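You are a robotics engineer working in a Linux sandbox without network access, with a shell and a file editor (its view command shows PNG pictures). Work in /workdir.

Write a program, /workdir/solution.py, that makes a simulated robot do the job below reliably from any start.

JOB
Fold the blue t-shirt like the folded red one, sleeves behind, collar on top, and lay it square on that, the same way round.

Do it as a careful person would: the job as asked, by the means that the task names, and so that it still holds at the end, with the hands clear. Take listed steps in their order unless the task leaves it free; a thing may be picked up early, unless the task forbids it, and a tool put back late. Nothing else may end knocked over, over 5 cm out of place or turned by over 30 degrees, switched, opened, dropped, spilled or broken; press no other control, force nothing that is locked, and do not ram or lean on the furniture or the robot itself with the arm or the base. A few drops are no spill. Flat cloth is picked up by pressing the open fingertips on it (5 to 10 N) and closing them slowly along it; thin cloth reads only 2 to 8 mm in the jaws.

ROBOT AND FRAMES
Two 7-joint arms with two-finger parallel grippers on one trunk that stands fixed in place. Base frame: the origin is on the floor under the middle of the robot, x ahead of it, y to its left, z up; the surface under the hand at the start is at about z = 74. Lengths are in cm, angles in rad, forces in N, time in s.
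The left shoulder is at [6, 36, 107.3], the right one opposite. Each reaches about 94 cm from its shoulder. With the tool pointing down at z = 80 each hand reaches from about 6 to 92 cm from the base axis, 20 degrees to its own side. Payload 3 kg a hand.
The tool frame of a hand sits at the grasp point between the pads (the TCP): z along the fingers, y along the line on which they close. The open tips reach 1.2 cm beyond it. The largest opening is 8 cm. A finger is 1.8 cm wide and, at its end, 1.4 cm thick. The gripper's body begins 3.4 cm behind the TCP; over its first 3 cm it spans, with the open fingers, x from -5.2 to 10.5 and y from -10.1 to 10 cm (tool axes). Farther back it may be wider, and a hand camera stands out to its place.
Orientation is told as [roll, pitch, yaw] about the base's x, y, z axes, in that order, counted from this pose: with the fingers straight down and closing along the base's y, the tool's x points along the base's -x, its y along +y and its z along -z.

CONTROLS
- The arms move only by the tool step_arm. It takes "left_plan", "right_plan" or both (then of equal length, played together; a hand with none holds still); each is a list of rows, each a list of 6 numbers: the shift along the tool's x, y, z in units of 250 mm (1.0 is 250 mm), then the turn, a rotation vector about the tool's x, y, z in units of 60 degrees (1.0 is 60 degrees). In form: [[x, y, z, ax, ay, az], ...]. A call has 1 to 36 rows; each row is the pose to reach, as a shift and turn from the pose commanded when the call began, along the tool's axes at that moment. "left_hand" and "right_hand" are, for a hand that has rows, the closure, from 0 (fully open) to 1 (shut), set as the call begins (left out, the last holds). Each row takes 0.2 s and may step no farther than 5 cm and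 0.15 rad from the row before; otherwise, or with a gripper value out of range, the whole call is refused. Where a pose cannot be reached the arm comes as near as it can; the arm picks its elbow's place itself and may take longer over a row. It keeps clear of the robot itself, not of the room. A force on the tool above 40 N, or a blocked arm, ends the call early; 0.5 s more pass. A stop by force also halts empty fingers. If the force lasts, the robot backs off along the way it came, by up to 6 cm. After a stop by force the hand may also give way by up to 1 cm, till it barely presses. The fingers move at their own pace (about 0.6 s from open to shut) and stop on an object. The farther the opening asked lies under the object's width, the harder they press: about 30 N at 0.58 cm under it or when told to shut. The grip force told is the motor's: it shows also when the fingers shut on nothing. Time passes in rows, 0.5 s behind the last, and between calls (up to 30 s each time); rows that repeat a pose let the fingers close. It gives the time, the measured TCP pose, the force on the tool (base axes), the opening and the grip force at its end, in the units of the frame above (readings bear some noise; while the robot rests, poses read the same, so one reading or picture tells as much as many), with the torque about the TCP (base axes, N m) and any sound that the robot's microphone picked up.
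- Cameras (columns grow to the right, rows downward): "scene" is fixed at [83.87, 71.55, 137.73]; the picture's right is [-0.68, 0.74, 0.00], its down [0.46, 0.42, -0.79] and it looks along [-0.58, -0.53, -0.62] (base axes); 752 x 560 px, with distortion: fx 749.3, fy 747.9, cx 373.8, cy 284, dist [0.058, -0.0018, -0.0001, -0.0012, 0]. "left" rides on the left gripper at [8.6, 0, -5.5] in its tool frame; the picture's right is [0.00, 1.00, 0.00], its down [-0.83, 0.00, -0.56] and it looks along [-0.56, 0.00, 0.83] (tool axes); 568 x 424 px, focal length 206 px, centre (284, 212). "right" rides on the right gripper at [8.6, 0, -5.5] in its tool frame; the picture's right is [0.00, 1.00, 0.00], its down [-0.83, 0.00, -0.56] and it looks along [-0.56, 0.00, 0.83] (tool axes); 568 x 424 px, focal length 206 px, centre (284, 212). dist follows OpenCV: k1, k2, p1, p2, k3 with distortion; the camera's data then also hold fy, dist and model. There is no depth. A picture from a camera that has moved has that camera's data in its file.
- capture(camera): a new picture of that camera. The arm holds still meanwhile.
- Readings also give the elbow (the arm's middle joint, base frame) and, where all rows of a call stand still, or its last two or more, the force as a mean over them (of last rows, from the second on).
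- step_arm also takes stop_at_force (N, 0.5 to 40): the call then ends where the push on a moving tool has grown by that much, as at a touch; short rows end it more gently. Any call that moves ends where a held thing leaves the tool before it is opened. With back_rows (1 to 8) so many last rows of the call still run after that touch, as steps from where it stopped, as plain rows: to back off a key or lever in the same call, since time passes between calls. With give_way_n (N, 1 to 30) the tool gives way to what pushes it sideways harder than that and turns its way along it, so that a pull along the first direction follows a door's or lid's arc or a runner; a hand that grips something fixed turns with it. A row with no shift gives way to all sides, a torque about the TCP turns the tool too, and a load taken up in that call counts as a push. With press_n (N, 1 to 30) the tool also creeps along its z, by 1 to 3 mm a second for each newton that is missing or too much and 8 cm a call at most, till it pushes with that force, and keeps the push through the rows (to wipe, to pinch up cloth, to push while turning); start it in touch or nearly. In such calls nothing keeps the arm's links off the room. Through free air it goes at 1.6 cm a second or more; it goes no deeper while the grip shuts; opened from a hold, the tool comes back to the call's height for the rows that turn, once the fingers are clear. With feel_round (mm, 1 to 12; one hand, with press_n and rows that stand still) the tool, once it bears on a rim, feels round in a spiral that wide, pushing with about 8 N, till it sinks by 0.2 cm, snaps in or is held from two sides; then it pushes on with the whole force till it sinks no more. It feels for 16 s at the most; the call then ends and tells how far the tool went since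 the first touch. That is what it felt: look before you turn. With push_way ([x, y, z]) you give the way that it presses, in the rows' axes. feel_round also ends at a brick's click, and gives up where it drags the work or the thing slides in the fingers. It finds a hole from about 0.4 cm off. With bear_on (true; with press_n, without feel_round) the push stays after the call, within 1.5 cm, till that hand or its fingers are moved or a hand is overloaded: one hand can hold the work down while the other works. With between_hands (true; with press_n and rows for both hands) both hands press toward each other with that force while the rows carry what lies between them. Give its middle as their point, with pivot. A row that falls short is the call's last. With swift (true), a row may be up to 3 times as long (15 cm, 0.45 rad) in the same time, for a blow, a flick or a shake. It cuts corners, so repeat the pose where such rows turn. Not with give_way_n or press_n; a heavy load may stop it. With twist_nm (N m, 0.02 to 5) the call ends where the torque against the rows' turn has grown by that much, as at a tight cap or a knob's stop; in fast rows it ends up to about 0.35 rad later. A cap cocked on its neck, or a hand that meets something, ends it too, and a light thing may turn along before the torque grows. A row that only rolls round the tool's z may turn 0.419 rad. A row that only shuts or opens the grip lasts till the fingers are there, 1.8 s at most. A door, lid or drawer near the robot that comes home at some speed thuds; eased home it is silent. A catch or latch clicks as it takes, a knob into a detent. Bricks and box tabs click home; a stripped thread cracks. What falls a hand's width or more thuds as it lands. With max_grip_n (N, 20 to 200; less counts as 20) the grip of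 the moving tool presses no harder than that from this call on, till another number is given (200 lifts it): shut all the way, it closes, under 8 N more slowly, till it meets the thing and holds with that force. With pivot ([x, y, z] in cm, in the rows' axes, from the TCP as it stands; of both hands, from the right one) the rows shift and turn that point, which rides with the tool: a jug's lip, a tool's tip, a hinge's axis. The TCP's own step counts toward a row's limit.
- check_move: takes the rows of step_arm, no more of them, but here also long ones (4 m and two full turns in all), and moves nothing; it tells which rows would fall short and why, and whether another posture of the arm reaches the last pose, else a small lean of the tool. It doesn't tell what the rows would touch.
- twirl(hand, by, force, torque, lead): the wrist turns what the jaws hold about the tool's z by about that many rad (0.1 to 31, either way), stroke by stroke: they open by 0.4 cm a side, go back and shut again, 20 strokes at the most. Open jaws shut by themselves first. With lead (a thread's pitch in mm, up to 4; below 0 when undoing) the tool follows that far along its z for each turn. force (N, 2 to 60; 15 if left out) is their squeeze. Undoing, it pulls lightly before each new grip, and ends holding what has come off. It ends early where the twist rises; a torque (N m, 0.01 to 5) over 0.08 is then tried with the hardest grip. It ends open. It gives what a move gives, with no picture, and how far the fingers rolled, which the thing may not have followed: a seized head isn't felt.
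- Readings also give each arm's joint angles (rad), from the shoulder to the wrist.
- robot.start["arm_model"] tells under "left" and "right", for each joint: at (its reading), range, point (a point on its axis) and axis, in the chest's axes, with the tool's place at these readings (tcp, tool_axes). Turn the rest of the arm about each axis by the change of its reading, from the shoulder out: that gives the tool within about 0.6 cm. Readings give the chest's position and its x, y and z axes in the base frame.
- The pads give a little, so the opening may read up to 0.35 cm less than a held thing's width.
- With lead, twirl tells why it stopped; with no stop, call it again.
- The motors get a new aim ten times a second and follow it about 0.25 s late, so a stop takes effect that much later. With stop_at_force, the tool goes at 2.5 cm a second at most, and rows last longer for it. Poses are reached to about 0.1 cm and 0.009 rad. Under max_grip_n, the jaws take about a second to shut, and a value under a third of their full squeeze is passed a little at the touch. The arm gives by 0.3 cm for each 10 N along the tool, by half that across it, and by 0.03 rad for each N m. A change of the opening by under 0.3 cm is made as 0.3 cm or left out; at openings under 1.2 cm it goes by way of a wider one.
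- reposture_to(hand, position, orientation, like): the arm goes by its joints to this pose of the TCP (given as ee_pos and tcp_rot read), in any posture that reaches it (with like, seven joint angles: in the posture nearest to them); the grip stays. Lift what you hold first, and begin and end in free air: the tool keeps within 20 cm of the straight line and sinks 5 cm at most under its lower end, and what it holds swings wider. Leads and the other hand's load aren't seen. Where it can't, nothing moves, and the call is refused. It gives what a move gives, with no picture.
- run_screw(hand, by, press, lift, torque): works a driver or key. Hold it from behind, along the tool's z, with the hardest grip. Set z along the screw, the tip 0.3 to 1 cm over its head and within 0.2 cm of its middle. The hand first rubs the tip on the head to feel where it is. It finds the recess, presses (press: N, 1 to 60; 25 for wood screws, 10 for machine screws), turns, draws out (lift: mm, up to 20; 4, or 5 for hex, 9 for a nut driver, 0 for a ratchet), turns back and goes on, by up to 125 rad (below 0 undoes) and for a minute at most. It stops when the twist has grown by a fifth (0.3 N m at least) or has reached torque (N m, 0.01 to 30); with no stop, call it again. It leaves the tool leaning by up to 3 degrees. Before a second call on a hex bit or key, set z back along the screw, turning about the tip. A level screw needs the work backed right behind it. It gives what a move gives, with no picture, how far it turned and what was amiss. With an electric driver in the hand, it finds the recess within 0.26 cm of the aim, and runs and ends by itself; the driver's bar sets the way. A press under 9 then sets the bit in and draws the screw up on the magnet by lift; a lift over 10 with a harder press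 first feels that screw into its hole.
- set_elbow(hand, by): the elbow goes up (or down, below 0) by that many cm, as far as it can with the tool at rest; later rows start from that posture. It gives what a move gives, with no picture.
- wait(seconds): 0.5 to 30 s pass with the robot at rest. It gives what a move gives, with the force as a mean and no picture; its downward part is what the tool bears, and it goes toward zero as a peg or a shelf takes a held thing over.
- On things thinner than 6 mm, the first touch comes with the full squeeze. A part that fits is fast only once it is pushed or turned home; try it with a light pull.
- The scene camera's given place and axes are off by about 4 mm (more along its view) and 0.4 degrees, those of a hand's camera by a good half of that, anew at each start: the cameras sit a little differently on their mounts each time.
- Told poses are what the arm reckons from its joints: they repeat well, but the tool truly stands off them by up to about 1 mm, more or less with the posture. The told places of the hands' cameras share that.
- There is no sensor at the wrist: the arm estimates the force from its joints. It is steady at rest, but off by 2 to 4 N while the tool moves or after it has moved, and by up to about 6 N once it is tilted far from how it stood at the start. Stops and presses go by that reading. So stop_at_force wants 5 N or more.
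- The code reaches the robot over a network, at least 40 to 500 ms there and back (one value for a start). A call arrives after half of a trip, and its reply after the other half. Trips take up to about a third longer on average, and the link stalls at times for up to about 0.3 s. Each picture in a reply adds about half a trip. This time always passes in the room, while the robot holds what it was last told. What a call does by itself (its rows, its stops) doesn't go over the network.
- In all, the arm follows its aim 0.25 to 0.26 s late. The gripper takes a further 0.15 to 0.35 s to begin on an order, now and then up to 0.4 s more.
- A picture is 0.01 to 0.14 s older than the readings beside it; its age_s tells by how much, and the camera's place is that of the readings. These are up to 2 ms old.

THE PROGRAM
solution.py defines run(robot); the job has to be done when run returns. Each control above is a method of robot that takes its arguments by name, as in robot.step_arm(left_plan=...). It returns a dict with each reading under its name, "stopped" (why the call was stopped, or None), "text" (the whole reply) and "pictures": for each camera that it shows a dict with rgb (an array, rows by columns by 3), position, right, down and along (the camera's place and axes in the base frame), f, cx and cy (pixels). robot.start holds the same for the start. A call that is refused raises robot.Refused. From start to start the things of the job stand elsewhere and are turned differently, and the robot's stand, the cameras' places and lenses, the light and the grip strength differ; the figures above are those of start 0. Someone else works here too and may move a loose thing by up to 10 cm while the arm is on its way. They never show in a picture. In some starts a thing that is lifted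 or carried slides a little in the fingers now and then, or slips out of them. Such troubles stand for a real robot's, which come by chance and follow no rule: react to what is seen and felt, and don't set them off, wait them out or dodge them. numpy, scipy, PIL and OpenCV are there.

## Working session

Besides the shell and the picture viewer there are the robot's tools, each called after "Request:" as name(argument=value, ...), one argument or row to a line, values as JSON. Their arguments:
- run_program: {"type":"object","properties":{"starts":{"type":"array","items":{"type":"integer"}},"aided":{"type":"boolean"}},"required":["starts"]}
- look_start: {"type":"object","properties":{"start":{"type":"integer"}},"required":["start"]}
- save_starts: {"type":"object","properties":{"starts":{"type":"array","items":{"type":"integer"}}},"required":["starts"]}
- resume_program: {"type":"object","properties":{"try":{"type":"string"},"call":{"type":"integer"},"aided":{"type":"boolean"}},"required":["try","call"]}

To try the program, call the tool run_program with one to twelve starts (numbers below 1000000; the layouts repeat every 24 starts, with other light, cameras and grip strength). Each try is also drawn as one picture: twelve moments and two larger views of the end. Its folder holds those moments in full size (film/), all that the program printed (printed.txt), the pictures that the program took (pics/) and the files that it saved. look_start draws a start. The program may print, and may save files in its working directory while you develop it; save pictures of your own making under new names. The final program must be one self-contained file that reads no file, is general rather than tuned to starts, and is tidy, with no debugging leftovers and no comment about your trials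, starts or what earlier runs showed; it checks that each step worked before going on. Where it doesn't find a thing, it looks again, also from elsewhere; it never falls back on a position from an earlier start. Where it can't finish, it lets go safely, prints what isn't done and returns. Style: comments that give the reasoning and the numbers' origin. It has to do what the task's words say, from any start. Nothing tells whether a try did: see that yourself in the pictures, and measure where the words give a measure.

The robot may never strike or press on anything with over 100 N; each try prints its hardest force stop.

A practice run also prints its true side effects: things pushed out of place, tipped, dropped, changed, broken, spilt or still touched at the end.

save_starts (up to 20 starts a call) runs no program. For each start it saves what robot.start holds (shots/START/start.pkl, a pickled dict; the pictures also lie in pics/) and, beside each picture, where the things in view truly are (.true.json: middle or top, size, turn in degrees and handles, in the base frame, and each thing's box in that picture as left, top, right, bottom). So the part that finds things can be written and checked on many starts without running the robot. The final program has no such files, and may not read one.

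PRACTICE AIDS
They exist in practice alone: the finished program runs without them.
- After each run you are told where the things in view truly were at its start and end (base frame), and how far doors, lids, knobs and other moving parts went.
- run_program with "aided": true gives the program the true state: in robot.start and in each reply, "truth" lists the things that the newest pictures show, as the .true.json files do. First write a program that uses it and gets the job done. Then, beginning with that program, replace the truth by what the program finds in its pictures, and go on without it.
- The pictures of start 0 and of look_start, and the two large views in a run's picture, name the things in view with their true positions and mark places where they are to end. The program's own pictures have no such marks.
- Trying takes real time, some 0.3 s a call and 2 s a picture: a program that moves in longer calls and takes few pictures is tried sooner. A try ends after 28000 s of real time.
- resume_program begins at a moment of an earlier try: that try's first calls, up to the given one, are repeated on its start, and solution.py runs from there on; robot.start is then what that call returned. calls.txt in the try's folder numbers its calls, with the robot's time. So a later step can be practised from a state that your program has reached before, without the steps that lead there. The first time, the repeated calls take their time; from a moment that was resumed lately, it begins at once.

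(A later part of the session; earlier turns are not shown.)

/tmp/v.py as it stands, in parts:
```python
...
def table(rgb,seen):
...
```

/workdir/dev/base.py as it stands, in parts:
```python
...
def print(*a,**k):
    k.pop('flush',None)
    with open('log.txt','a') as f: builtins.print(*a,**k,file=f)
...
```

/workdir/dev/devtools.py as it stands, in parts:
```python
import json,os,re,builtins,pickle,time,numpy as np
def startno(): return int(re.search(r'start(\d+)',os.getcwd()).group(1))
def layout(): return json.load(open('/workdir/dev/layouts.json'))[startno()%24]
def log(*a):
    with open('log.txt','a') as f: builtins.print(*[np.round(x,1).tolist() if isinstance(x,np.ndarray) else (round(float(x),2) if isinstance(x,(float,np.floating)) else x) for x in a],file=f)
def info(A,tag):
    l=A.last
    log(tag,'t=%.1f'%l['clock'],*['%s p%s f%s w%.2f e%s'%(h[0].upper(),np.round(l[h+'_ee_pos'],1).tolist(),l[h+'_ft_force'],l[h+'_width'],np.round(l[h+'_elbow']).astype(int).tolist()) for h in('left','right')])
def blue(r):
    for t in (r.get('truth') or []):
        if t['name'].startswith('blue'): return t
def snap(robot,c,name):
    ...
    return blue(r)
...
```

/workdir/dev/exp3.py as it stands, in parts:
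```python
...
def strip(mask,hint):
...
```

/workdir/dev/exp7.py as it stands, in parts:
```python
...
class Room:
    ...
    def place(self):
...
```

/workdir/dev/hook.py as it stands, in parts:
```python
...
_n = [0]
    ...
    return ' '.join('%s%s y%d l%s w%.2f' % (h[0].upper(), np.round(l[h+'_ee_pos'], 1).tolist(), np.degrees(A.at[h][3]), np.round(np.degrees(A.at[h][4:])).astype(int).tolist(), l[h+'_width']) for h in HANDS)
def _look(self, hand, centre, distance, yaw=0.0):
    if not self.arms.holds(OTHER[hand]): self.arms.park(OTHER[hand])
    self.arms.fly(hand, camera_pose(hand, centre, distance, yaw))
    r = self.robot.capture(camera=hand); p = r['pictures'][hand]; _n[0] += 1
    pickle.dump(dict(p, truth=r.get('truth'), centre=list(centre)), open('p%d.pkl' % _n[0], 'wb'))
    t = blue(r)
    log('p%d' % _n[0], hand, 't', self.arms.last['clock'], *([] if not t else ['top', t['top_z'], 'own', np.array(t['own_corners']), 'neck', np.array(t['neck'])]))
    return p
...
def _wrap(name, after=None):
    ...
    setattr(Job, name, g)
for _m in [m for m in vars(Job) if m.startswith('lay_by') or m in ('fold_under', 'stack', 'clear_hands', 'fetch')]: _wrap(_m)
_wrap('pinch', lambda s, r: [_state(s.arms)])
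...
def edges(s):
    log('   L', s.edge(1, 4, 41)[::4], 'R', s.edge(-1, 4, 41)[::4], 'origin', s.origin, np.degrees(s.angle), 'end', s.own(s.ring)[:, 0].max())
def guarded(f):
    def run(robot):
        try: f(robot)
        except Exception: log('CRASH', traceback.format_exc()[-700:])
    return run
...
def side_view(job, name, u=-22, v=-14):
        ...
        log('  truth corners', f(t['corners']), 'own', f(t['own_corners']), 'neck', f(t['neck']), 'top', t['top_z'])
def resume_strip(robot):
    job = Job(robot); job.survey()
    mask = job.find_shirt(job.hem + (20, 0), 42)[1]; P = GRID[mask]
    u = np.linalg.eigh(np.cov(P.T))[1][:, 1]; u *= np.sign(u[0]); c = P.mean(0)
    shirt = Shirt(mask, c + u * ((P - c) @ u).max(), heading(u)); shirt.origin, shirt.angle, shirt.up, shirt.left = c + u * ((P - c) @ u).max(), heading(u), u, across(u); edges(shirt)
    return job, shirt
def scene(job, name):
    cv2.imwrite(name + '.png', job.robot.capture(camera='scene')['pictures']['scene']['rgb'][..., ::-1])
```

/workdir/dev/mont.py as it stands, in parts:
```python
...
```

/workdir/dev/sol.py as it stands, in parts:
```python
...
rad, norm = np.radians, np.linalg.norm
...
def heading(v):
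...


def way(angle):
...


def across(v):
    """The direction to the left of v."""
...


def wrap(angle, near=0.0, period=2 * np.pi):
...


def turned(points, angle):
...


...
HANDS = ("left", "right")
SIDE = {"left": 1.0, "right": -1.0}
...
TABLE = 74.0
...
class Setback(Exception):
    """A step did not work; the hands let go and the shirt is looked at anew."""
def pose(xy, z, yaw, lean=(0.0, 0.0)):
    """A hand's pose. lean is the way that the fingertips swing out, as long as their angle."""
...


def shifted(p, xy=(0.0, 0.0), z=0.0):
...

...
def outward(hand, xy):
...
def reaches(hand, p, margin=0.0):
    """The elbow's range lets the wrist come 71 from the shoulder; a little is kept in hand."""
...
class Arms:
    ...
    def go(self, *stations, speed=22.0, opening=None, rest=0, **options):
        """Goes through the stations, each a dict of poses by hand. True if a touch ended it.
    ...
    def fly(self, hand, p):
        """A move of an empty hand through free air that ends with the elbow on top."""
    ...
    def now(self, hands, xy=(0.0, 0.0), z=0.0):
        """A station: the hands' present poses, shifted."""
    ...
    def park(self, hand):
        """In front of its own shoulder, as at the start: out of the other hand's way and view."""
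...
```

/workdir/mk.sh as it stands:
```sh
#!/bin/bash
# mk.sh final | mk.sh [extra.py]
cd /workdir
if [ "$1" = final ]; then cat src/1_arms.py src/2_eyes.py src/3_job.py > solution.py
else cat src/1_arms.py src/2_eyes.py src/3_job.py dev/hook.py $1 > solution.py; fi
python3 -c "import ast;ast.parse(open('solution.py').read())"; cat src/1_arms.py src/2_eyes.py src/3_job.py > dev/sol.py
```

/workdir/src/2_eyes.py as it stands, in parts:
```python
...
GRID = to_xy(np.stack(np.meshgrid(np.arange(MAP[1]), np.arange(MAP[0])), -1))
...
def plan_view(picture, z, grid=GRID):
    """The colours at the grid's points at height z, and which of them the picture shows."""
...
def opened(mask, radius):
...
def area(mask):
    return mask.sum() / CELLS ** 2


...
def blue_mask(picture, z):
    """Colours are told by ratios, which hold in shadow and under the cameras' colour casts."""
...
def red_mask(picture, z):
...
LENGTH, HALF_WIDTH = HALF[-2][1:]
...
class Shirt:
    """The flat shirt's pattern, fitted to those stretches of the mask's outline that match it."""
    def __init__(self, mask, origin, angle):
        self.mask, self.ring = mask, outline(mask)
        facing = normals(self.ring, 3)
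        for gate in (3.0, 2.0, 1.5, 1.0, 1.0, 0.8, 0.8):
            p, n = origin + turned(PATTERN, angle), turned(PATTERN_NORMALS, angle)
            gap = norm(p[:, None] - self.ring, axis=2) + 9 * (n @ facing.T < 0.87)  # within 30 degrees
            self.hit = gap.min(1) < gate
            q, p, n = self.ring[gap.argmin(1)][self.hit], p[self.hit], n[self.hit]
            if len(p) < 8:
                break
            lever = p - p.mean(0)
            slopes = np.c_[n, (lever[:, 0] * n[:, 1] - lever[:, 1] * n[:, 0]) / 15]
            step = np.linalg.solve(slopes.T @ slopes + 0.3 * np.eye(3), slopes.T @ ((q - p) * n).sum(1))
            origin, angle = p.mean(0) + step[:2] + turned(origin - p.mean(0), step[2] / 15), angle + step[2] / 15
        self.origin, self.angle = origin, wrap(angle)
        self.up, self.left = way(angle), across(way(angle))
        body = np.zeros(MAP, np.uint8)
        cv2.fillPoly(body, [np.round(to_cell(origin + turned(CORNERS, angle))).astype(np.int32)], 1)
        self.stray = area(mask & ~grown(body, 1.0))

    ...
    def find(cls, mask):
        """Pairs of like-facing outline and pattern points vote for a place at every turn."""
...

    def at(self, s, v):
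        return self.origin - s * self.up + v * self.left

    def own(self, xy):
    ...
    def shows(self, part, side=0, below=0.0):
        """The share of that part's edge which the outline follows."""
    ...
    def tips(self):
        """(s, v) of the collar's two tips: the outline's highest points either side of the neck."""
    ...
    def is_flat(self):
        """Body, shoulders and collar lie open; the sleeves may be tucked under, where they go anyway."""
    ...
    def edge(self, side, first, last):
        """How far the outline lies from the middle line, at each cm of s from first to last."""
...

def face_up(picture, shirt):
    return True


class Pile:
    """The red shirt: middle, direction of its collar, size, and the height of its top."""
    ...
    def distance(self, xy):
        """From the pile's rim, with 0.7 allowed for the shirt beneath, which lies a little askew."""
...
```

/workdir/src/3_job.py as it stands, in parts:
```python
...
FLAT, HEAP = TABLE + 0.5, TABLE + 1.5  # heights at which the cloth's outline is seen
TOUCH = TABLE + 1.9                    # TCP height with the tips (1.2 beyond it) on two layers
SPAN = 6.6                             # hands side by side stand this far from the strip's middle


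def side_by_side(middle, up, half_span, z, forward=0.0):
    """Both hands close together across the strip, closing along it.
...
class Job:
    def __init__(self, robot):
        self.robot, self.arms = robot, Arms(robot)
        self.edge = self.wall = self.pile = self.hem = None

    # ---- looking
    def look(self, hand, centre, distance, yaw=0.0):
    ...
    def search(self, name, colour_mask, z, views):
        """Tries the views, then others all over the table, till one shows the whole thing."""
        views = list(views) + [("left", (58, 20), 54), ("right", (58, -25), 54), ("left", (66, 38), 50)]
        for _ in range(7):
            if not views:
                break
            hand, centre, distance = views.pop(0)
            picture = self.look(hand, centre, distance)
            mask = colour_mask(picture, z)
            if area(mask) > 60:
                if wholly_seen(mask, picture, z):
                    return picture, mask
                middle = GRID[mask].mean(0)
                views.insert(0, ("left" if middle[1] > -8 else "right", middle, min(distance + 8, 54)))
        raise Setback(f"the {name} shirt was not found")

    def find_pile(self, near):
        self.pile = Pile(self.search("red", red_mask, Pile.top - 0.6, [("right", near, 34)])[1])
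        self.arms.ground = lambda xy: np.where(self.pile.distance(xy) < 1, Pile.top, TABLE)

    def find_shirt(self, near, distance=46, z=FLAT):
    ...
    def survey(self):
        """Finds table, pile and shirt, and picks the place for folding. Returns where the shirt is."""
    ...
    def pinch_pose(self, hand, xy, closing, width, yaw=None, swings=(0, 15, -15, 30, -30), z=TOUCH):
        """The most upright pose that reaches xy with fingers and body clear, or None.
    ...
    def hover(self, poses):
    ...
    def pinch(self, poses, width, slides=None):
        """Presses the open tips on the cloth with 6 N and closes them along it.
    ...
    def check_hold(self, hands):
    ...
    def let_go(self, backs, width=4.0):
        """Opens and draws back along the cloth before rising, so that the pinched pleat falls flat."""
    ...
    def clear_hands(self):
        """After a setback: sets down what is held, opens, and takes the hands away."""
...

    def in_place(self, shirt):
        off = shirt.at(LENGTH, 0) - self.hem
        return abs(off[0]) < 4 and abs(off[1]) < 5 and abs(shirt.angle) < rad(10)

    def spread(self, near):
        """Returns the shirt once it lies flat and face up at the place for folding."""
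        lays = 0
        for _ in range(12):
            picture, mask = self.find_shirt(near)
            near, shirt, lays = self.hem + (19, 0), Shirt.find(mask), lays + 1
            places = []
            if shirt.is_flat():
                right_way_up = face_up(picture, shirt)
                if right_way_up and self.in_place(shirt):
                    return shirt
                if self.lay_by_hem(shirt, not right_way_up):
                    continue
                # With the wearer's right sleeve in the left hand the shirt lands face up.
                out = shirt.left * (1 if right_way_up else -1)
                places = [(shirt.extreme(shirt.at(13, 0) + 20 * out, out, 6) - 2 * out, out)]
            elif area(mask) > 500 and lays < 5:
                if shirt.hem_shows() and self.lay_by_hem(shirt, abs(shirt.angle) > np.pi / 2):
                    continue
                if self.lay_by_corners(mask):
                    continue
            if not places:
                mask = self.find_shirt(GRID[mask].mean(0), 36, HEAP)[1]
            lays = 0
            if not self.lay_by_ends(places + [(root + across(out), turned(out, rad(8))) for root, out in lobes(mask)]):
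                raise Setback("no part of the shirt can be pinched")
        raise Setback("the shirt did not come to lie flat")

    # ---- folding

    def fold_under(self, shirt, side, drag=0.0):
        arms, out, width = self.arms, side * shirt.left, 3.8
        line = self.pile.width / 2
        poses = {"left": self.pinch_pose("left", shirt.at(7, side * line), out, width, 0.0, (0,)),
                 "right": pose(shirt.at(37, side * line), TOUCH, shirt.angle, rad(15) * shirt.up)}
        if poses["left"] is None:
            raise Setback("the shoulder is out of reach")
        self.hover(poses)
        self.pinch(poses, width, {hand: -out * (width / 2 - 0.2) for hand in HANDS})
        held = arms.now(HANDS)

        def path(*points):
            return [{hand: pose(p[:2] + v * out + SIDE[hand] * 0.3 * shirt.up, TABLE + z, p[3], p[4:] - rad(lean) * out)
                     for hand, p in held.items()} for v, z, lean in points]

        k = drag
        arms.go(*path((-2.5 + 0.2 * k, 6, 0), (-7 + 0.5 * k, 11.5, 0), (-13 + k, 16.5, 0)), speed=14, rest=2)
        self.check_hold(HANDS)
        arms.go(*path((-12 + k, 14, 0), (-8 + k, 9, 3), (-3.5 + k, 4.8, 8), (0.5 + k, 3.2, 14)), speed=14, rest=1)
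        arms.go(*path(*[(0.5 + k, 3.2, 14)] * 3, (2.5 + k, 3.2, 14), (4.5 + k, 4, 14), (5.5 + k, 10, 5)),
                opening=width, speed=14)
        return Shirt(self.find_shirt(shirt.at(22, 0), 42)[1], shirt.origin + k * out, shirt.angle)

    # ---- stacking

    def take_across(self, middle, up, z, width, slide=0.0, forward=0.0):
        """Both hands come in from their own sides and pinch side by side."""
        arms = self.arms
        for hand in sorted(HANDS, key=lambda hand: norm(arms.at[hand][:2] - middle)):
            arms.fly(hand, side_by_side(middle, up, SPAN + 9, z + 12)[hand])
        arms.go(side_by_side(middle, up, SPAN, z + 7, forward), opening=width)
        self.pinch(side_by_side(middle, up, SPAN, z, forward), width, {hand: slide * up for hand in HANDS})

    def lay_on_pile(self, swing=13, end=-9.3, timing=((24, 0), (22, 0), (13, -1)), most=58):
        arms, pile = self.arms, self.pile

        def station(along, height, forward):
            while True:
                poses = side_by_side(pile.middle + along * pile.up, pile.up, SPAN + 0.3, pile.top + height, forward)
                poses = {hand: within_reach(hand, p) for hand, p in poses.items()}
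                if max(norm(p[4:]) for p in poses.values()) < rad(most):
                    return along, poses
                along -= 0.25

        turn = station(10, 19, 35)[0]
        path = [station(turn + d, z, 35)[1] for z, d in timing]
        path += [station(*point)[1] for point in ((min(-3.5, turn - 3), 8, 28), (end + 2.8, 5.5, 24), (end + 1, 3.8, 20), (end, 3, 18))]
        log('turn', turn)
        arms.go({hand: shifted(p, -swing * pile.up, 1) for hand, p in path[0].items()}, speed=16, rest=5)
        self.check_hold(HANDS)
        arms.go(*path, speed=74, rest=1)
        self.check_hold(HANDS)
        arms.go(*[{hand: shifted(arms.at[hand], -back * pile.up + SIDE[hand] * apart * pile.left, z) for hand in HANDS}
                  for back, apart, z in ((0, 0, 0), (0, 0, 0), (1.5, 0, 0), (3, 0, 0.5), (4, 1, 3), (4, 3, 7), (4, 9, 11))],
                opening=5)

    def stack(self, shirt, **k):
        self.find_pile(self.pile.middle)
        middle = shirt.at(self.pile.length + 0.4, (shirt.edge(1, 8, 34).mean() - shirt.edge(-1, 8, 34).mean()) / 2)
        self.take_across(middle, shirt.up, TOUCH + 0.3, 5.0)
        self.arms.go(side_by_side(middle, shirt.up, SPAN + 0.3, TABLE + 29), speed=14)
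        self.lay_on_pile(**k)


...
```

View /tmp/m.png

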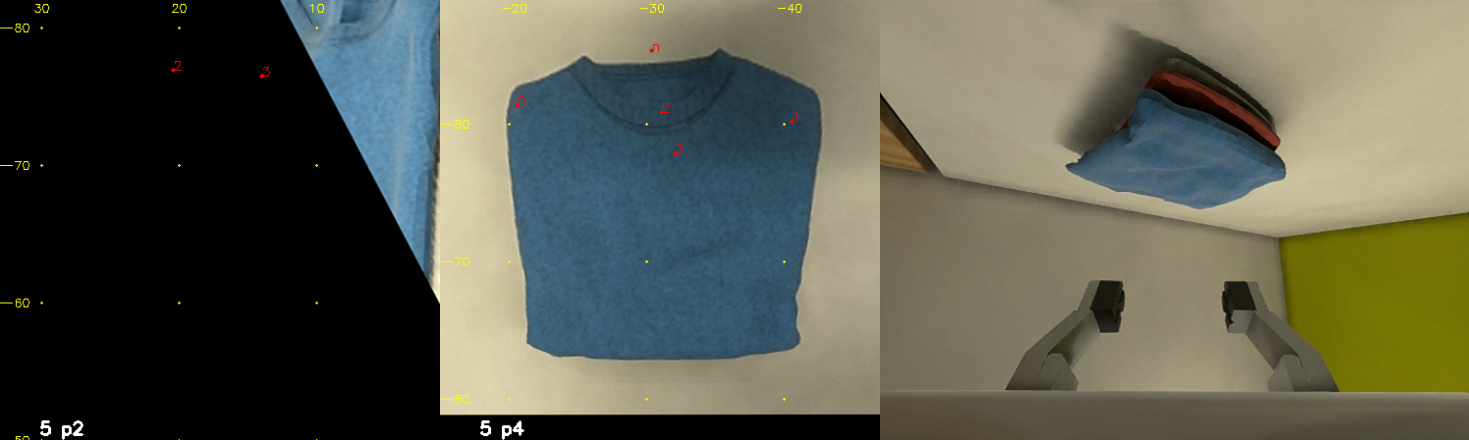

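```bash
cd /workdir && cp -r src /tmp/src_v1 && python3 - <<'E'
import re
e=open('src/2_eyes.py').read()
e=e.replace('''        self.origin, self.angle = origin, wrap(angle)
        self.up, self.left = way(angle), across(way(angle))
        body''','''        self.place(origin, angle)
        body''')
e=e.replace('''    def at(self, s, v):
''','''    def place(self, origin, angle):
        self.origin, self.angle, self.up, self.left = origin, wrap(angle), way(angle), across(way(angle))

    def centre_strip(self):
        """Once both sides are folded under, the middle line is taken from the two long edges."""
        for _ in range(2):
            slope, offset = np.polyfit(np.arange(8, 37), (self.edge(1, 8, 36) - self.edge(-1, 8, 36)) / 2, 1)
            self.place(self.at(self.tips()[:, 0].mean(), offset), self.angle - np.arctan(slope))

    def at(self, s, v):
''')
e=e.replace('''def face_up(picture, shirt):
    return True
''','''def front_shows(picture, top, up, z):
    """Whether the front's deep neckline lies below top, the point between the collar's tips.

    Its seam is a dark arc of about 5.9 cm radius that dips 7 below the tips. Along the best such
    arc the front is 10 % darker than 0.6 cm to either side, the back 3.5 % at most.
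    """
    t, r = rad(np.arange(-70, 71, 5)), 5.9 + np.array([[-0.6], [0.0], [0.6]])
    arc = -(r * np.cos(t) - 5.9)[..., None] * up + ((r - 0.15) * np.sin(t))[..., None] * across(up)
    best = 0.0
    for depth in np.arange(5.2, 8.5, 0.2):
        for aside in np.arange(-1.8, 1.9, 0.3):
            light = np.log(plan_view(picture, z, top - depth * up + aside * across(up) + arc)[0].sum(2) + 10)
            best = max(best, np.clip((light[0] + light[2]) / 2 - light[1], -0.15, 0.15).mean())
    return best > 0.055
''')
open('src/2_eyes.py','w').write(e)

j=open('src/3_job.py').read()
j=j.replace('''SPAN = 6.6                             # hands side by side stand this far from the strip's middle
''','''SPAN = 6.6                             # hands side by side stand this far from the strip's middle
INSET = 1.2                            # side folds lie this far inside the pile's edge: they loosen in the air
''')
j=j.replace('''    def in_place(self, shirt):''','''    def fetch(self, mask):
        """Takes a shirt that lies on the pile straight up, so as not to drag the pile, and to the table."""
        arms, points = self.arms, GRID[mask]
        inner = GRID[opened(mask, 3.0) & (self.pile.distance(GRID) == 0)]
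        if not len(inner):
            return False
        xy = inner[np.argmin(norm(inner - points.mean(0), axis=1))]
        p = self.pinch_pose("right", xy, self.pile.up, 5.0, swings=(0, 45, -45, 90), z=Pile.top + 3.5)
        if p is None:
            return False
        arms.park("left")
        self.hover({"right": p})
        self.pinch({"right": p}, 5.0)
        arms.go(arms.now(["right"], z=32), speed=14)
        arms.go(*[{"right": pose(self.hem + (x, -4), TABLE + z, p[3])} for x, z in ((22, 40), (14, 7))])
        self.let_go({"right": np.zeros(2)})
        self.find_pile(self.pile.middle)
        return True

    def face_up(self, shirt):
        top = shirt.at(*shirt.tips().mean(0))
        picture = self.look("left" if top[1] > -8 else "right", top - 4 * shirt.up, 28)
        return front_shows(picture, top, shirt.up, FLAT + 0.3)

    def in_place(self, shirt):''')
j=j.replace('''            picture, mask = self.find_shirt(near)
            near, shirt, lays = self.hem + (19, 0), Shirt.find(mask), lays + 1
            places = []
            if shirt.is_flat():
                right_way_up = face_up(picture, shirt)
''','''            mask = self.find_shirt(near)
            near, shirt, lays = self.hem + (19, 0), Shirt.find(mask), lays + 1
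            places = []
            if (self.pile.distance(GRID[mask]) == 0).mean() > 0.3 and self.fetch(mask):
                continue
            if shirt.is_flat():
                right_way_up = self.face_up(shirt)
''')
j=j.replace("mask = self.find_shirt(GRID[mask].mean(0), 36, HEAP)[1]","mask = self.find_shirt(GRID[mask].mean(0), 36, HEAP)")
j=j.replace("                    return picture, mask\n","                    return mask\n").replace('[("right", near, 34)])[1])','[("right", near, 34)]))')
j=j[:j.index('    # ---- folding')]+'''    # ---- folding

    def fold_under(self, shirt, side, line):
        """Pinches along the line, lifts till side and sleeve hang, and lays the body out over them."""
        arms, out, width = self.arms, side * shirt.left, 3.8
        poses = {"left": self.pinch_pose("left", shirt.at(7, side * line), out, width, 0.0, (0,)),
                 "right": pose(shirt.at(37, side * line), TOUCH, shirt.angle, rad(15) * shirt.up)}
        if poses["left"] is None:
            raise Setback("the shoulder is out of reach")
        self.hover(poses)
        self.pinch(poses, width, {hand: -out * (width / 2 - 0.2) for hand in HANDS})
        held = arms.now(HANDS)

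        def path(*points):
            """Points are (outward, height, lean inward in degrees); 0.3 apart keeps the fold taut."""
            return [{hand: pose(p[:2] + v * out + SIDE[hand] * 0.3 * shirt.up, TABLE + z, p[3], p[4:] - rad(lean) * out)
                     for hand, p in held.items()} for v, z, lean in points]

        arms.go(*path((-2.5, 6, 0), (-7, 11.5, 0), (-13, 16.5, 0)), speed=14, rest=2)
        self.check_hold(HANDS)
        arms.go(*path((-12, 14, 0), (-8, 9, 3), (-3.5, 4.8, 8), (0.5, 3.2, 14)), speed=14, rest=1)
        arms.go(*path(*[(0.5, 3.2, 14)] * 3, (2.5, 3.2, 14), (4.5, 4, 14), (5.5, 10, 5)), opening=width, speed=14)
        return Shirt(self.find_shirt(shirt.at(22, 0), 42), shirt.origin, shirt.angle)

    def fold(self, shirt):
        """Folds both sides behind and returns the strip."""
        line = self.pile.width / 2 - INSET
        shirt = self.fold_under(shirt, -1, line)
        first = shirt.edge(-1, 6, 40)
        if abs(first - line).max() > 2.5 or shirt.shows("side", 1) < 0.5:
            raise Setback("the first side did not fold under cleanly")
        shirt = self.fold_under(shirt, 1, line + np.clip(line - first.mean(), -0.6, 0.6))
        shirt.centre_strip()
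        if (max(abs(shirt.edge(side, 6, 39) - line).max() for side in (1, -1)) > 2.0
                or abs(shirt.own(shirt.ring)[:, 0].max() - LENGTH) > 3.0):
            raise Setback("the strip is not straight and even")
        return shirt

    # ---- stacking

    def over_pile(self, along, height, stretch):
        """The hands' poses by the pile's middle and top; stretch 1 is the lean that reaches farthest."""
        pile = self.pile
        poses = side_by_side(pile.middle + along * pile.up, pile.up, SPAN + 0.3, pile.top + height, 35 * stretch)
        poses["left"][4:] += stretch * rad(14) * outward("left", poses["left"])
        return poses

    def lay_on_pile(self):
        """Brings the hanging ends down at the pile's far end and draws the fold back to the near one.

        The cloth doesn't slide on the pile, so the ends have to land a little too far out.
        """
        arms, over, half = self.arms, self.over_pile, self.pile.length / 2
        if reaches("left", over(half, 22, 1)["left"]):
            arms.go(over(half, 26, 0.7), speed=16, rest=4)
            self.check_hold(HANDS)
            arms.go(*[over(half - back, z, 0.7) for back, z in ((0, 22), (2, 19), (6, 16), (11, 12), (16, 7.5))], speed=12)
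        else:
            # A flick throws the ends 10 beyond the hands. It lasts about half the cloth's period
            # (0.7 s) and stays short of full stretch, where the arm is too slow to keep time.
            far = next((u for u in np.arange(-2, -9, -0.25) if reaches("left", over(u, 20, 1)["left"], 1.3)), None)
            if far is None:
                raise Setback("the pile is out of the left hand's reach")
            arms.go(over(far - 20, 26, 0.1), speed=16, rest=5)
            self.check_hold(HANDS)
            arms.go(*[over(far - back, z, stretch) for back, z, stretch in
                      ((8, 25, 0.55), (0, 29, 1), (0, 20, 1), (2, 9, 0.8), (3, 7, 0.7))], speed=74)
        # The fold comes to lie 1.5 behind the TCP.
        arms.go(over(2.6 - half, 4.2, 0.5), over(1.5 - half, 3, 0.5), speed=8)
        self.check_hold(HANDS)
        arms.go(*[{hand: shifted(arms.at[hand], SIDE[hand] * apart * self.pile.left - back * self.pile.up, z) for hand in HANDS}
                  for back, apart, z in ((0, 0, 0), (0, 0, 0), (1.5, 0, 0), (3, 0, 0.5), (4, 1, 3), (4, 3, 7), (4, 9, 11))],
                opening=5)

    def stack(self, strip):
        """Pinches the strip one pile's length below the collar, with both hands from their own sides."""
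        self.find_pile(self.pile.middle)
        arms, middle, z = self.arms, strip.at(self.pile.length, 0), TOUCH + 0.3
        for hand in sorted(HANDS, key=lambda hand: norm(arms.at[hand][:2] - middle)):
            arms.fly(hand, side_by_side(middle, strip.up, SPAN + 9, z + 12)[hand])
        arms.go(side_by_side(middle, strip.up, SPAN, z + 7), opening=5)
        self.pinch(side_by_side(middle, strip.up, SPAN, z), 5)
        arms.go(side_by_side(middle, strip.up, SPAN + 0.3, Pile.top + 26), speed=14)
        self.check_hold(HANDS)
        self.lay_on_pile()

    def inspect(self):
        """What is amiss with the shirt on the pile, by the job's measures."""
        pile, z = self.pile, Pile.top + 0.6
        picture = self.look("right", pile.middle, 34)
        blue = blue_mask(picture, z)
        if area(blue) < 60:
            return ["it is not on the pile"]
        u, v = turned(GRID[blue] - pile.middle, -pile.angle).T
        over = np.array([[u.max(), -u.min()], [v.max(), -v.min()]]) - [[pile.length / 2], [pile.width / 2]]
        checks = {"it does not line up with the pile": abs(over).max() < 2.3 and area(red_mask(picture, z)) < 70,
                  "its size differs from the pile's": abs(over.sum(1)).max() < 2.5,
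                  "it is not square": area(blue) > 0.8 * np.ptp(u) * np.ptp(v),
                  "its collar does not show in the middle":
                      front_shows(picture, pile.middle + u.max() * pile.up, pile.up, z + 0.6)}
        return [fault for fault, passed in checks.items() if not passed]


def run(robot):
    job, faults = Job(robot), ["it was not folded and stacked"]
    for _ in range(6):
        try:
            job.stack(job.fold(job.spread(job.survey())))
            faults = job.inspect()
            if not faults:
                break
            print("The shirt has to be done again:", "; ".join(faults))
        except Setback as setback:
            faults = [str(setback)]
            print("Setback:", setback)
            job.clear_hands()
    job.clear_hands()
    print("Not done: " + "; ".join(faults) if faults else "Done: the blue shirt lies folded on the red one.")
'''
open('src/3_job.py','w').write(j)
E
grep -n "def survey" -A 14 src/3_job.py
```

```text
56:    def survey(self):
57-        """Finds table, pile and shirt, and picks the place for folding. Returns where the shirt is."""
58-        picture = self.look("left", (54, 20), 54)
59-        self.edge, self.wall = table_bounds(picture)
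60-        red, blue = red_mask(picture, Pile.top), blue_mask(picture, HEAP)
61-        self.find_pile(GRID[red].mean(0) if area(red) > 30 else (58, -25))
62-        # Both hands work well along y = 17 with the hem at x = 44.5. The shirt moves left to keep
63-        # its sleeve (24) or at least its body off the pile, and nearer by as much, for reach.
64-        rim = self.pile.corners()[:, 1].max()
65-        y = min(max(17, min(rim + 26, 27), rim + 16.5), self.wall - 33)
66-        self.hem = np.array([max(self.edge + 3, 44.5 - max(y - 17, 0)), y])
67-        return GRID[blue].mean(0) if area(blue) > 30 else self.hem + (20, 0)
68-
69-    # ---- pinching and letting go
70-
```

```bash
cd /workdir && python3 - <<'E'
e=open('src/2_eyes.py').read()
e=e.replace('''def front_shows(picture, top, up, z):
    """Whether the front's deep neckline lies below top, the point between the collar's tips.

    Its seam is a dark arc of about 5.9 cm radius that dips 7 below the tips. Along the best such
    arc the front is 10 % darker than 0.6 cm to either side, the back 3.5 % at most.
    """''','''FRONT = 0.055  # neckline() gives about 0.10 on the shirt's front and 0.035 at most on its back


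def neckline(picture, top, up, z):
    """How clearly the front's deep neckline shows below top, the point between the collar's tips.

    Its seam is a dark arc of 5.9 radius that dips about 7 below the tips. The measure is the share
    by which the best such arc is darker than the cloth 0.6 to either side of it.
    """''').replace("    return best > 0.055\n","    return best\n")
open('src/2_eyes.py','w').write(e)
j=open('src/3_job.py').read()
j=j.replace("return front_shows(picture, top, shirt.up, FLAT + 0.3)","return neckline(picture, top, shirt.up, FLAT + 0.3) > FRONT")
j=j.replace("front_shows(picture, pile.middle + u.max() * pile.up, pile.up, z + 0.6)}","neckline(picture, pile.middle + u.max() * pile.up, pile.up, z + 0.6) > FRONT}")
j=j.replace("self.edge = self.wall = self.pile = self.hem = None","self.edge = self.wall = self.pile = self.hem = None\n        self.near = None  # where the shirt is looked for first")
j=j.replace('''        self.pile = Pile(self.search("red", red_mask, Pile.top - 0.6, [("right", near, 34)]))
''','''        """A later look counts only if it shows the same size, so that nothing covers the pile."""
        pile = Pile(self.search("red", red_mask, Pile.top - 0.6, [("right", near, 34)]))
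        if self.pile is None or min(pile.length - self.pile.length, pile.width - self.pile.width) > -1.5:
            self.pile = pile
''')
j=j.replace('''"""Finds table, pile and shirt, and picks the place for folding. Returns where the shirt is."""''','''"""Finds table, pile and shirt, and picks the place for folding."""''')
j=j.replace("        return GRID[blue].mean(0) if area(blue) > 30 else self.hem + (20, 0)","        self.near = GRID[blue].mean(0) if area(blue) > 30 else self.hem + (19, 0)")
j=j.replace("def spread(self, near):","def spread(self):").replace('''            mask = self.find_shirt(near)
            near, shirt, lays =''','''            mask = self.find_shirt(self.near)
            self.near, shirt, lays =''')
j=j.replace("        self.check_hold(HANDS)\n        self.lay_on_pile()\n","        self.check_hold(HANDS)\n        self.lay_on_pile()\n        self.near = self.pile.middle\n")
j=j.replace('''job, faults = Job(robot), ["it was not folded and stacked"]''','''job = Job(robot)''').replace('''            job.stack(job.fold(job.spread(job.survey())))
''','''            if job.near is None:
                job.survey()
            job.stack(job.fold(job.spread()))
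''')
open('src/3_job.py','w').write(j)
h=open('dev/hook.py').read()
h=h.replace("('fold_under', 'stack', 'clear_hands', 'fetch')]: _wrap(_m)","('fold', 'stack', 'clear_hands', 'fetch', 'lay_on_pile')]: _wrap(_m)")
h=h.replace("def guarded(f):","""_nl = neckline
def neckline(*a):
    r = _nl(*a); log('   neckline %.3f' % r); return r
_fu = Job.fold_under
def _fold_under(self, shirt, side, line):
    r = _fu(self, shirt, side, line); log('   folded', side, line); edges(r); return r
Job.fold_under = _fold_under
_cs = Shirt.centre_strip
def _centre(self):
    _cs(self); edges(self); log('   tips', self.tips())
Shirt.centre_strip = _centre
_in = Job.inspect
def _inspect(self):
    r = _in(self); p = pickle.load(open('p%d.pkl' % _n[0], 'rb')); pickle.dump(p, open('end.pkl', 'wb')); pile = self.pile
    m = blue_mask(p, Pile.top + .6)
    if m.any():
        P = turned(GRID[m] - pile.middle, -pile.angle); w = lambda a: np.ptp(P[abs(P[:, 0] - a) < 1, 1]) if (abs(P[:, 0] - a) < 1).any() else 0
        log('RESULT', r, 'u', P[:, 0].min(), P[:, 0].max(), 'v', P[:, 1].min(), P[:, 1].max(), 'w', np.array([w(-8), w(0), w(6)]), 'fill', area(m) / np.ptp(P, axis=0).prod(), 'red', area(red_mask(p, 78.2)))
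    t = blue(p); red = [x for x in p.get('truth') or [] if 'red' in x['name']]
    if t and red:
        f = lambda q: turned(np.atleast_2d(q)[:, :2] - red[0]['centre'][:2], -rad(red[0]['yaw'] + 90))
        log('  truth corners', f(t['corners']), 'own', f(t['own_corners']), 'neck', f(t['neck']), 'top', t['top_z'])
    return r
Job.inspect = _inspect
def guarded(f):""")
h=h[:h.index('def resume_strip')]+"""def resume_strip(robot):
    job = Job(robot); job.survey()
    mask = job.find_shirt(job.hem + (20, 0), 42); P = GRID[mask]
    u = np.linalg.eigh(np.cov(P.T))[1][:, 1]; u *= np.sign(u[0]); c = P.mean(0)
    shirt = Shirt(mask, c + u * ((P - c) @ u).max(), heading(u)); shirt.place(c + u * ((P - c) @ u).max(), heading(u)); shirt.centre_strip()
    return job, shirt
"""+h[h.index('def scene'):]
open('dev/hook.py','w').write(h)
E
cat > dev/x9.py <<'E'
@guarded
def run(robot):
    job = Job(robot); job.survey()
    job.stack(job.fold(job.spread())); job.inspect(); side_view(job,'w0')
    job.near=job.pile.middle; log(job.fetch(job.find_shirt(job.near))); job.find_shirt(job.hem+(19,0))
E
./mk.sh dev/x9.py; sed -n 42,48p runs/029_start5/calls.txt
```

```text
42 96.3 s step_arm
43 98.8 s reposture_to
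44 102.4 s reposture_to
45 102.5 s capture
46 104.4 s reposture_to
47 107.0 s reposture_to
48 108.4 s step_arm
```

Request:
resume_program(
  try="029_start5",
  call=44,
  aided=true,
)

```text
start 5: the program ran to its end; ended at 255 s after 66 calls; force stops 0; side effects: none; picture: runs/040_start5/film.png
truly, at the start (base frame, cm): blue t-shirt middle [69.5, 9.6, 76.8], its own corners (two of the hem, then the upper outer ends) [[65.8, 6.0, 74.2], [67.0, 12.0, 74.2], [62.9, 13.4, 75.0], [72.0, 3.1, 74.1]], the middle of its top edge [75.0, 12.4, 75.5], 20% lying open; folded red t-shirt middle [73.7, -31.2, 77.1], turned -88.0 degrees; folded cream t-shirt middle [74.7, -30.7, 75.0], turned -90.0 degrees
truly, at the end (base frame, cm): blue t-shirt middle [61.9, 13.4, 77.0], its own corners (two of the hem, then the upper outer ends) [[63.5, 25.8, 74.3], [57.7, 14.5, 74.2], [62.4, 8.6, 74.8], [63.5, 16.7, 76.3]], the middle of its top edge [70.6, 13.8, 75.0], 22% lying open; folded red t-shirt middle [73.7, -31.2, 77.1], turned -88.0 degrees
```

```bash
cd /workdir && cut -c1-260 runs/040_start5/log.txt
```

```text
p1 left t 104.8 top 76.8 own [[45.5, 33.8, 75.1], [43.7, 3.6, 74.6], [76.9, 0.7, 74.1], [75.6, 38.1, 74.1]] neck [86.3, 15.8, 74.2]
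p2 right t 111.1 top 76.8 own [[45.5, 33.8, 75.1], [43.7, 3.6, 74.6], [76.9, 0.7, 74.1], [75.6, 38.1, 74.1]] neck [86.3, 15.8, 74.2]
   survey 39.25 58.75 [73.8, -31.2] 3.18 22.43 18.64 hem [44.5, 17.0]
p3 left t 118.0 top 76.8 own [[45.5, 33.8, 75.1], [43.7, 3.6, 74.6], [76.9, 0.7, 74.1], [75.6, 38.1, 74.1]] neck [86.3, 15.8, 74.2]
   fit [86.3, 16.0] -3.66 area 1362.12 stray 3.25 hem/col/sides/sh [1.0, 1.0, 1.0, 1.0, 0.7, 0.1]
p4 left t 120.1 top 76.8 own [[45.5, 33.8, 75.1], [43.7, 3.6, 74.6], [76.9, 0.7, 74.1], [75.6, 38.1, 74.1]] neck [86.3, 15.8, 74.2]
   neckline 0.082
fold
   pinch L[79.0, 9.9, 75.5] y-3 l[0, 0] w0.31 R[49.2, 12.1, 75.7] y-3 l[15, -1] w0.37
p5 left t 143.0 top 76.8 own [[45.5, 33.6, 75.1], [45.2, 17.2, 74.2], [76.4, 20.4, 74.1], [75.6, 38.1, 74.1]] neck [86.0, 16.2, 75.1]
   folded -1 8.12
   L [13.9, 18.6, 20.9, 18.3, 15.8, 15.8, 15.6, 15.4, 15.4, 15.5] R [8.1, 7.9, 8.0, 7.9, 8.1, 8.1, 8.1, 8.2, 8.5, 8.5] origin [86.0, 15.8] -4.25 end 42.82
   pinch L[79.6, 22.7, 75.5] y-4 l[0, 0] w0.37 R[49.9, 25.0, 75.7] y-4 l[15, -1] w0.36
p6 left t 168.3 top 77.4 own [[43.7, 21.6, 74.5], [44.8, 17.4, 74.2], [76.3, 20.6, 74.1], [76.0, 15.6, 74.4]] neck [85.8, 15.3, 75.7]
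   folded 1 8.12
   L [7.3, 8.2, 8.1, 8.3, 8.6, 8.8, 8.9, 9.3, 9.6, 9.9] R [7.7, 7.5, 7.4, 7.1, 6.9, 6.7, 6.6, 6.4, 6.5, 6.1] origin [85.7, 15.8] -1.52 end 42.78
   L [7.3, 8.0, 7.8, 7.5, 7.7, 7.8, 7.8, 8.0, 8.0, 8.1] R [7.8, 7.8, 7.8, 7.6, 7.7, 7.8, 7.8, 7.8, 8.1, 8.0] origin [85.7, 15.7] -4.27 end 43.08
   tips [[0.1, 3.7], [-0.1, -4.5]]
stack
p7 right t 175.1 top 77.4 own [[43.7, 21.6, 74.5], [44.8, 17.4, 74.2], [76.3, 20.6, 74.1], [76.0, 15.6, 74.4]] neck [85.8, 15.3, 75.7]
   pinch L[63.8, 23.7, 75.9] y-94 l[-1, -22] w0.65 R[62.9, 11.1, 75.9] y85 l[2, 22] w0.61
lay_on_pile
p8 right t 212.4 top 81.3 own [[81.4, -25.6, 78.7], [82.0, -35.6, 78.7], [81.4, -29.4, 78.4], [79.3, -34.3, 79.7]] neck [85.4, -28.5, 78.0]
   neckline 0.110
RESULT [] u -11.16 12.31 v -10.27 10.41 w [16.6, 19.6, 20.6] fill 0.85 red 0.0
  truth corners [[-10.6, 8.0], [-9.4, -8.3], [10.3, -10.4], [9.7, 10.9]] own [[7.9, 5.3], [8.1, -4.7], [7.8, 1.5], [5.5, -3.3]] neck [[11.8, 2.3]] top 81.3
p9 right t 219.9 top 81.3 own [[81.4, -25.6, 78.7], [82.0, -35.6, 78.7], [81.4, -29.4, 78.4], [79.3, -34.3, 79.7]] neck [85.4, -28.5, 78.0]
fetch
   pinch L[42.0, 36.0, 106.0] y0 l[0, 0] w5.00 R[75.2, -31.2, 80.8] y93 l[0, 0] w0.24
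p10 right t 248.3 top 82.3 own [[63.5, 25.8, 74.3], [57.7, 14.5, 74.2], [62.4, 8.6, 74.8], [63.5, 16.7, 76.3]] neck [70.6, 13.8, 75.0]
True
p11 left t 254.9 top 82.3 own [[63.5, 25.8, 74.3], [57.7, 14.5, 74.2], [62.4, 8.6, 74.8], [63.5, 16.7, 76.3]] neck [70.6, 13.8, 75.0]
```

```bash
cd /workdir && python3 dev/sheet.py 040 p6 "cols=1,S=10,half=24,z=75.2"; cp /tmp/a.png /tmp/b.png; python3 dev/sheet.py 040 p8 "cols=1,S=15,half=16,z=79"; cd runs/040_start5; python3 ../../dev/mont.py 480 3 /tmp/b.png /tmp/a.png w0.png
```

```text
(no output)
```

View /tmp/m.png

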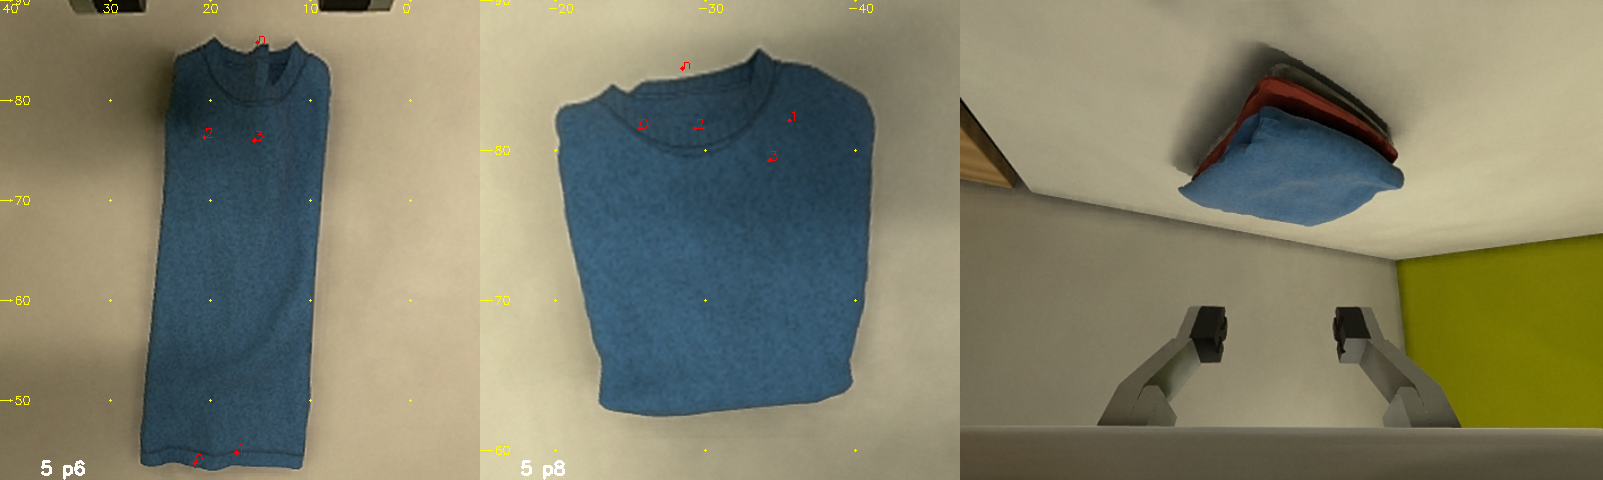

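```bash
cd /workdir && python3 - <<'E'
h=open('dev/hook.py').read()
h=h.replace("def _look(self, hand, centre, distance, yaw=0.0):\n","LIMIT = 520\ndef _look(self, hand, centre, distance, yaw=0.0):\n    if self.arms.last['clock'] > LIMIT: raise RuntimeError('time limit')\n")
open('dev/hook.py','w').write(h)
E
./mk.sh; cat > dev/brief.py <<'E'
import sys,glob,re
for d in sorted(glob.glob('/workdir/runs/%s_*'%sys.argv[1]),key=lambda d:int(re.search(r'start(\d+)',d).group(1))):
    try: L=open(d+'/log.txt').read().splitlines()
    except Exception: print(d[14:],'no log'); continue
    out=[]; res=[]; last=''
    for l in L:
        m=re.match(r'(p\d+) \w+ t ([\d.]+)',l)
        if m: last=m.group(1); t=m.group(2)
        elif l.startswith('lay_by'): out.append(last+':'+l[7:].strip())
        elif l in('fold','stack','fetch'): out.append(last+':'+l.upper())
        elif 'neckline' in l: out.append('n'+l.split()[1][1:])
        elif l.startswith('SETBACK'): out.append('!['+l[8:].split(" ['")[0][:110]+' @'+l.split("'")[-4]+'/'+l.split("'")[-2]+']')
        elif l.startswith('RESULT') or 'truth corners' in l: res.append(l)
        elif l.startswith('CRASH'): out.append('CRASH '+L[-2][:100]+L[-1][:60])
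    print(d[14:],'t',t,' '.join(out)); [print('     ',r) for r in res]
E
```

```text
(no output)
```

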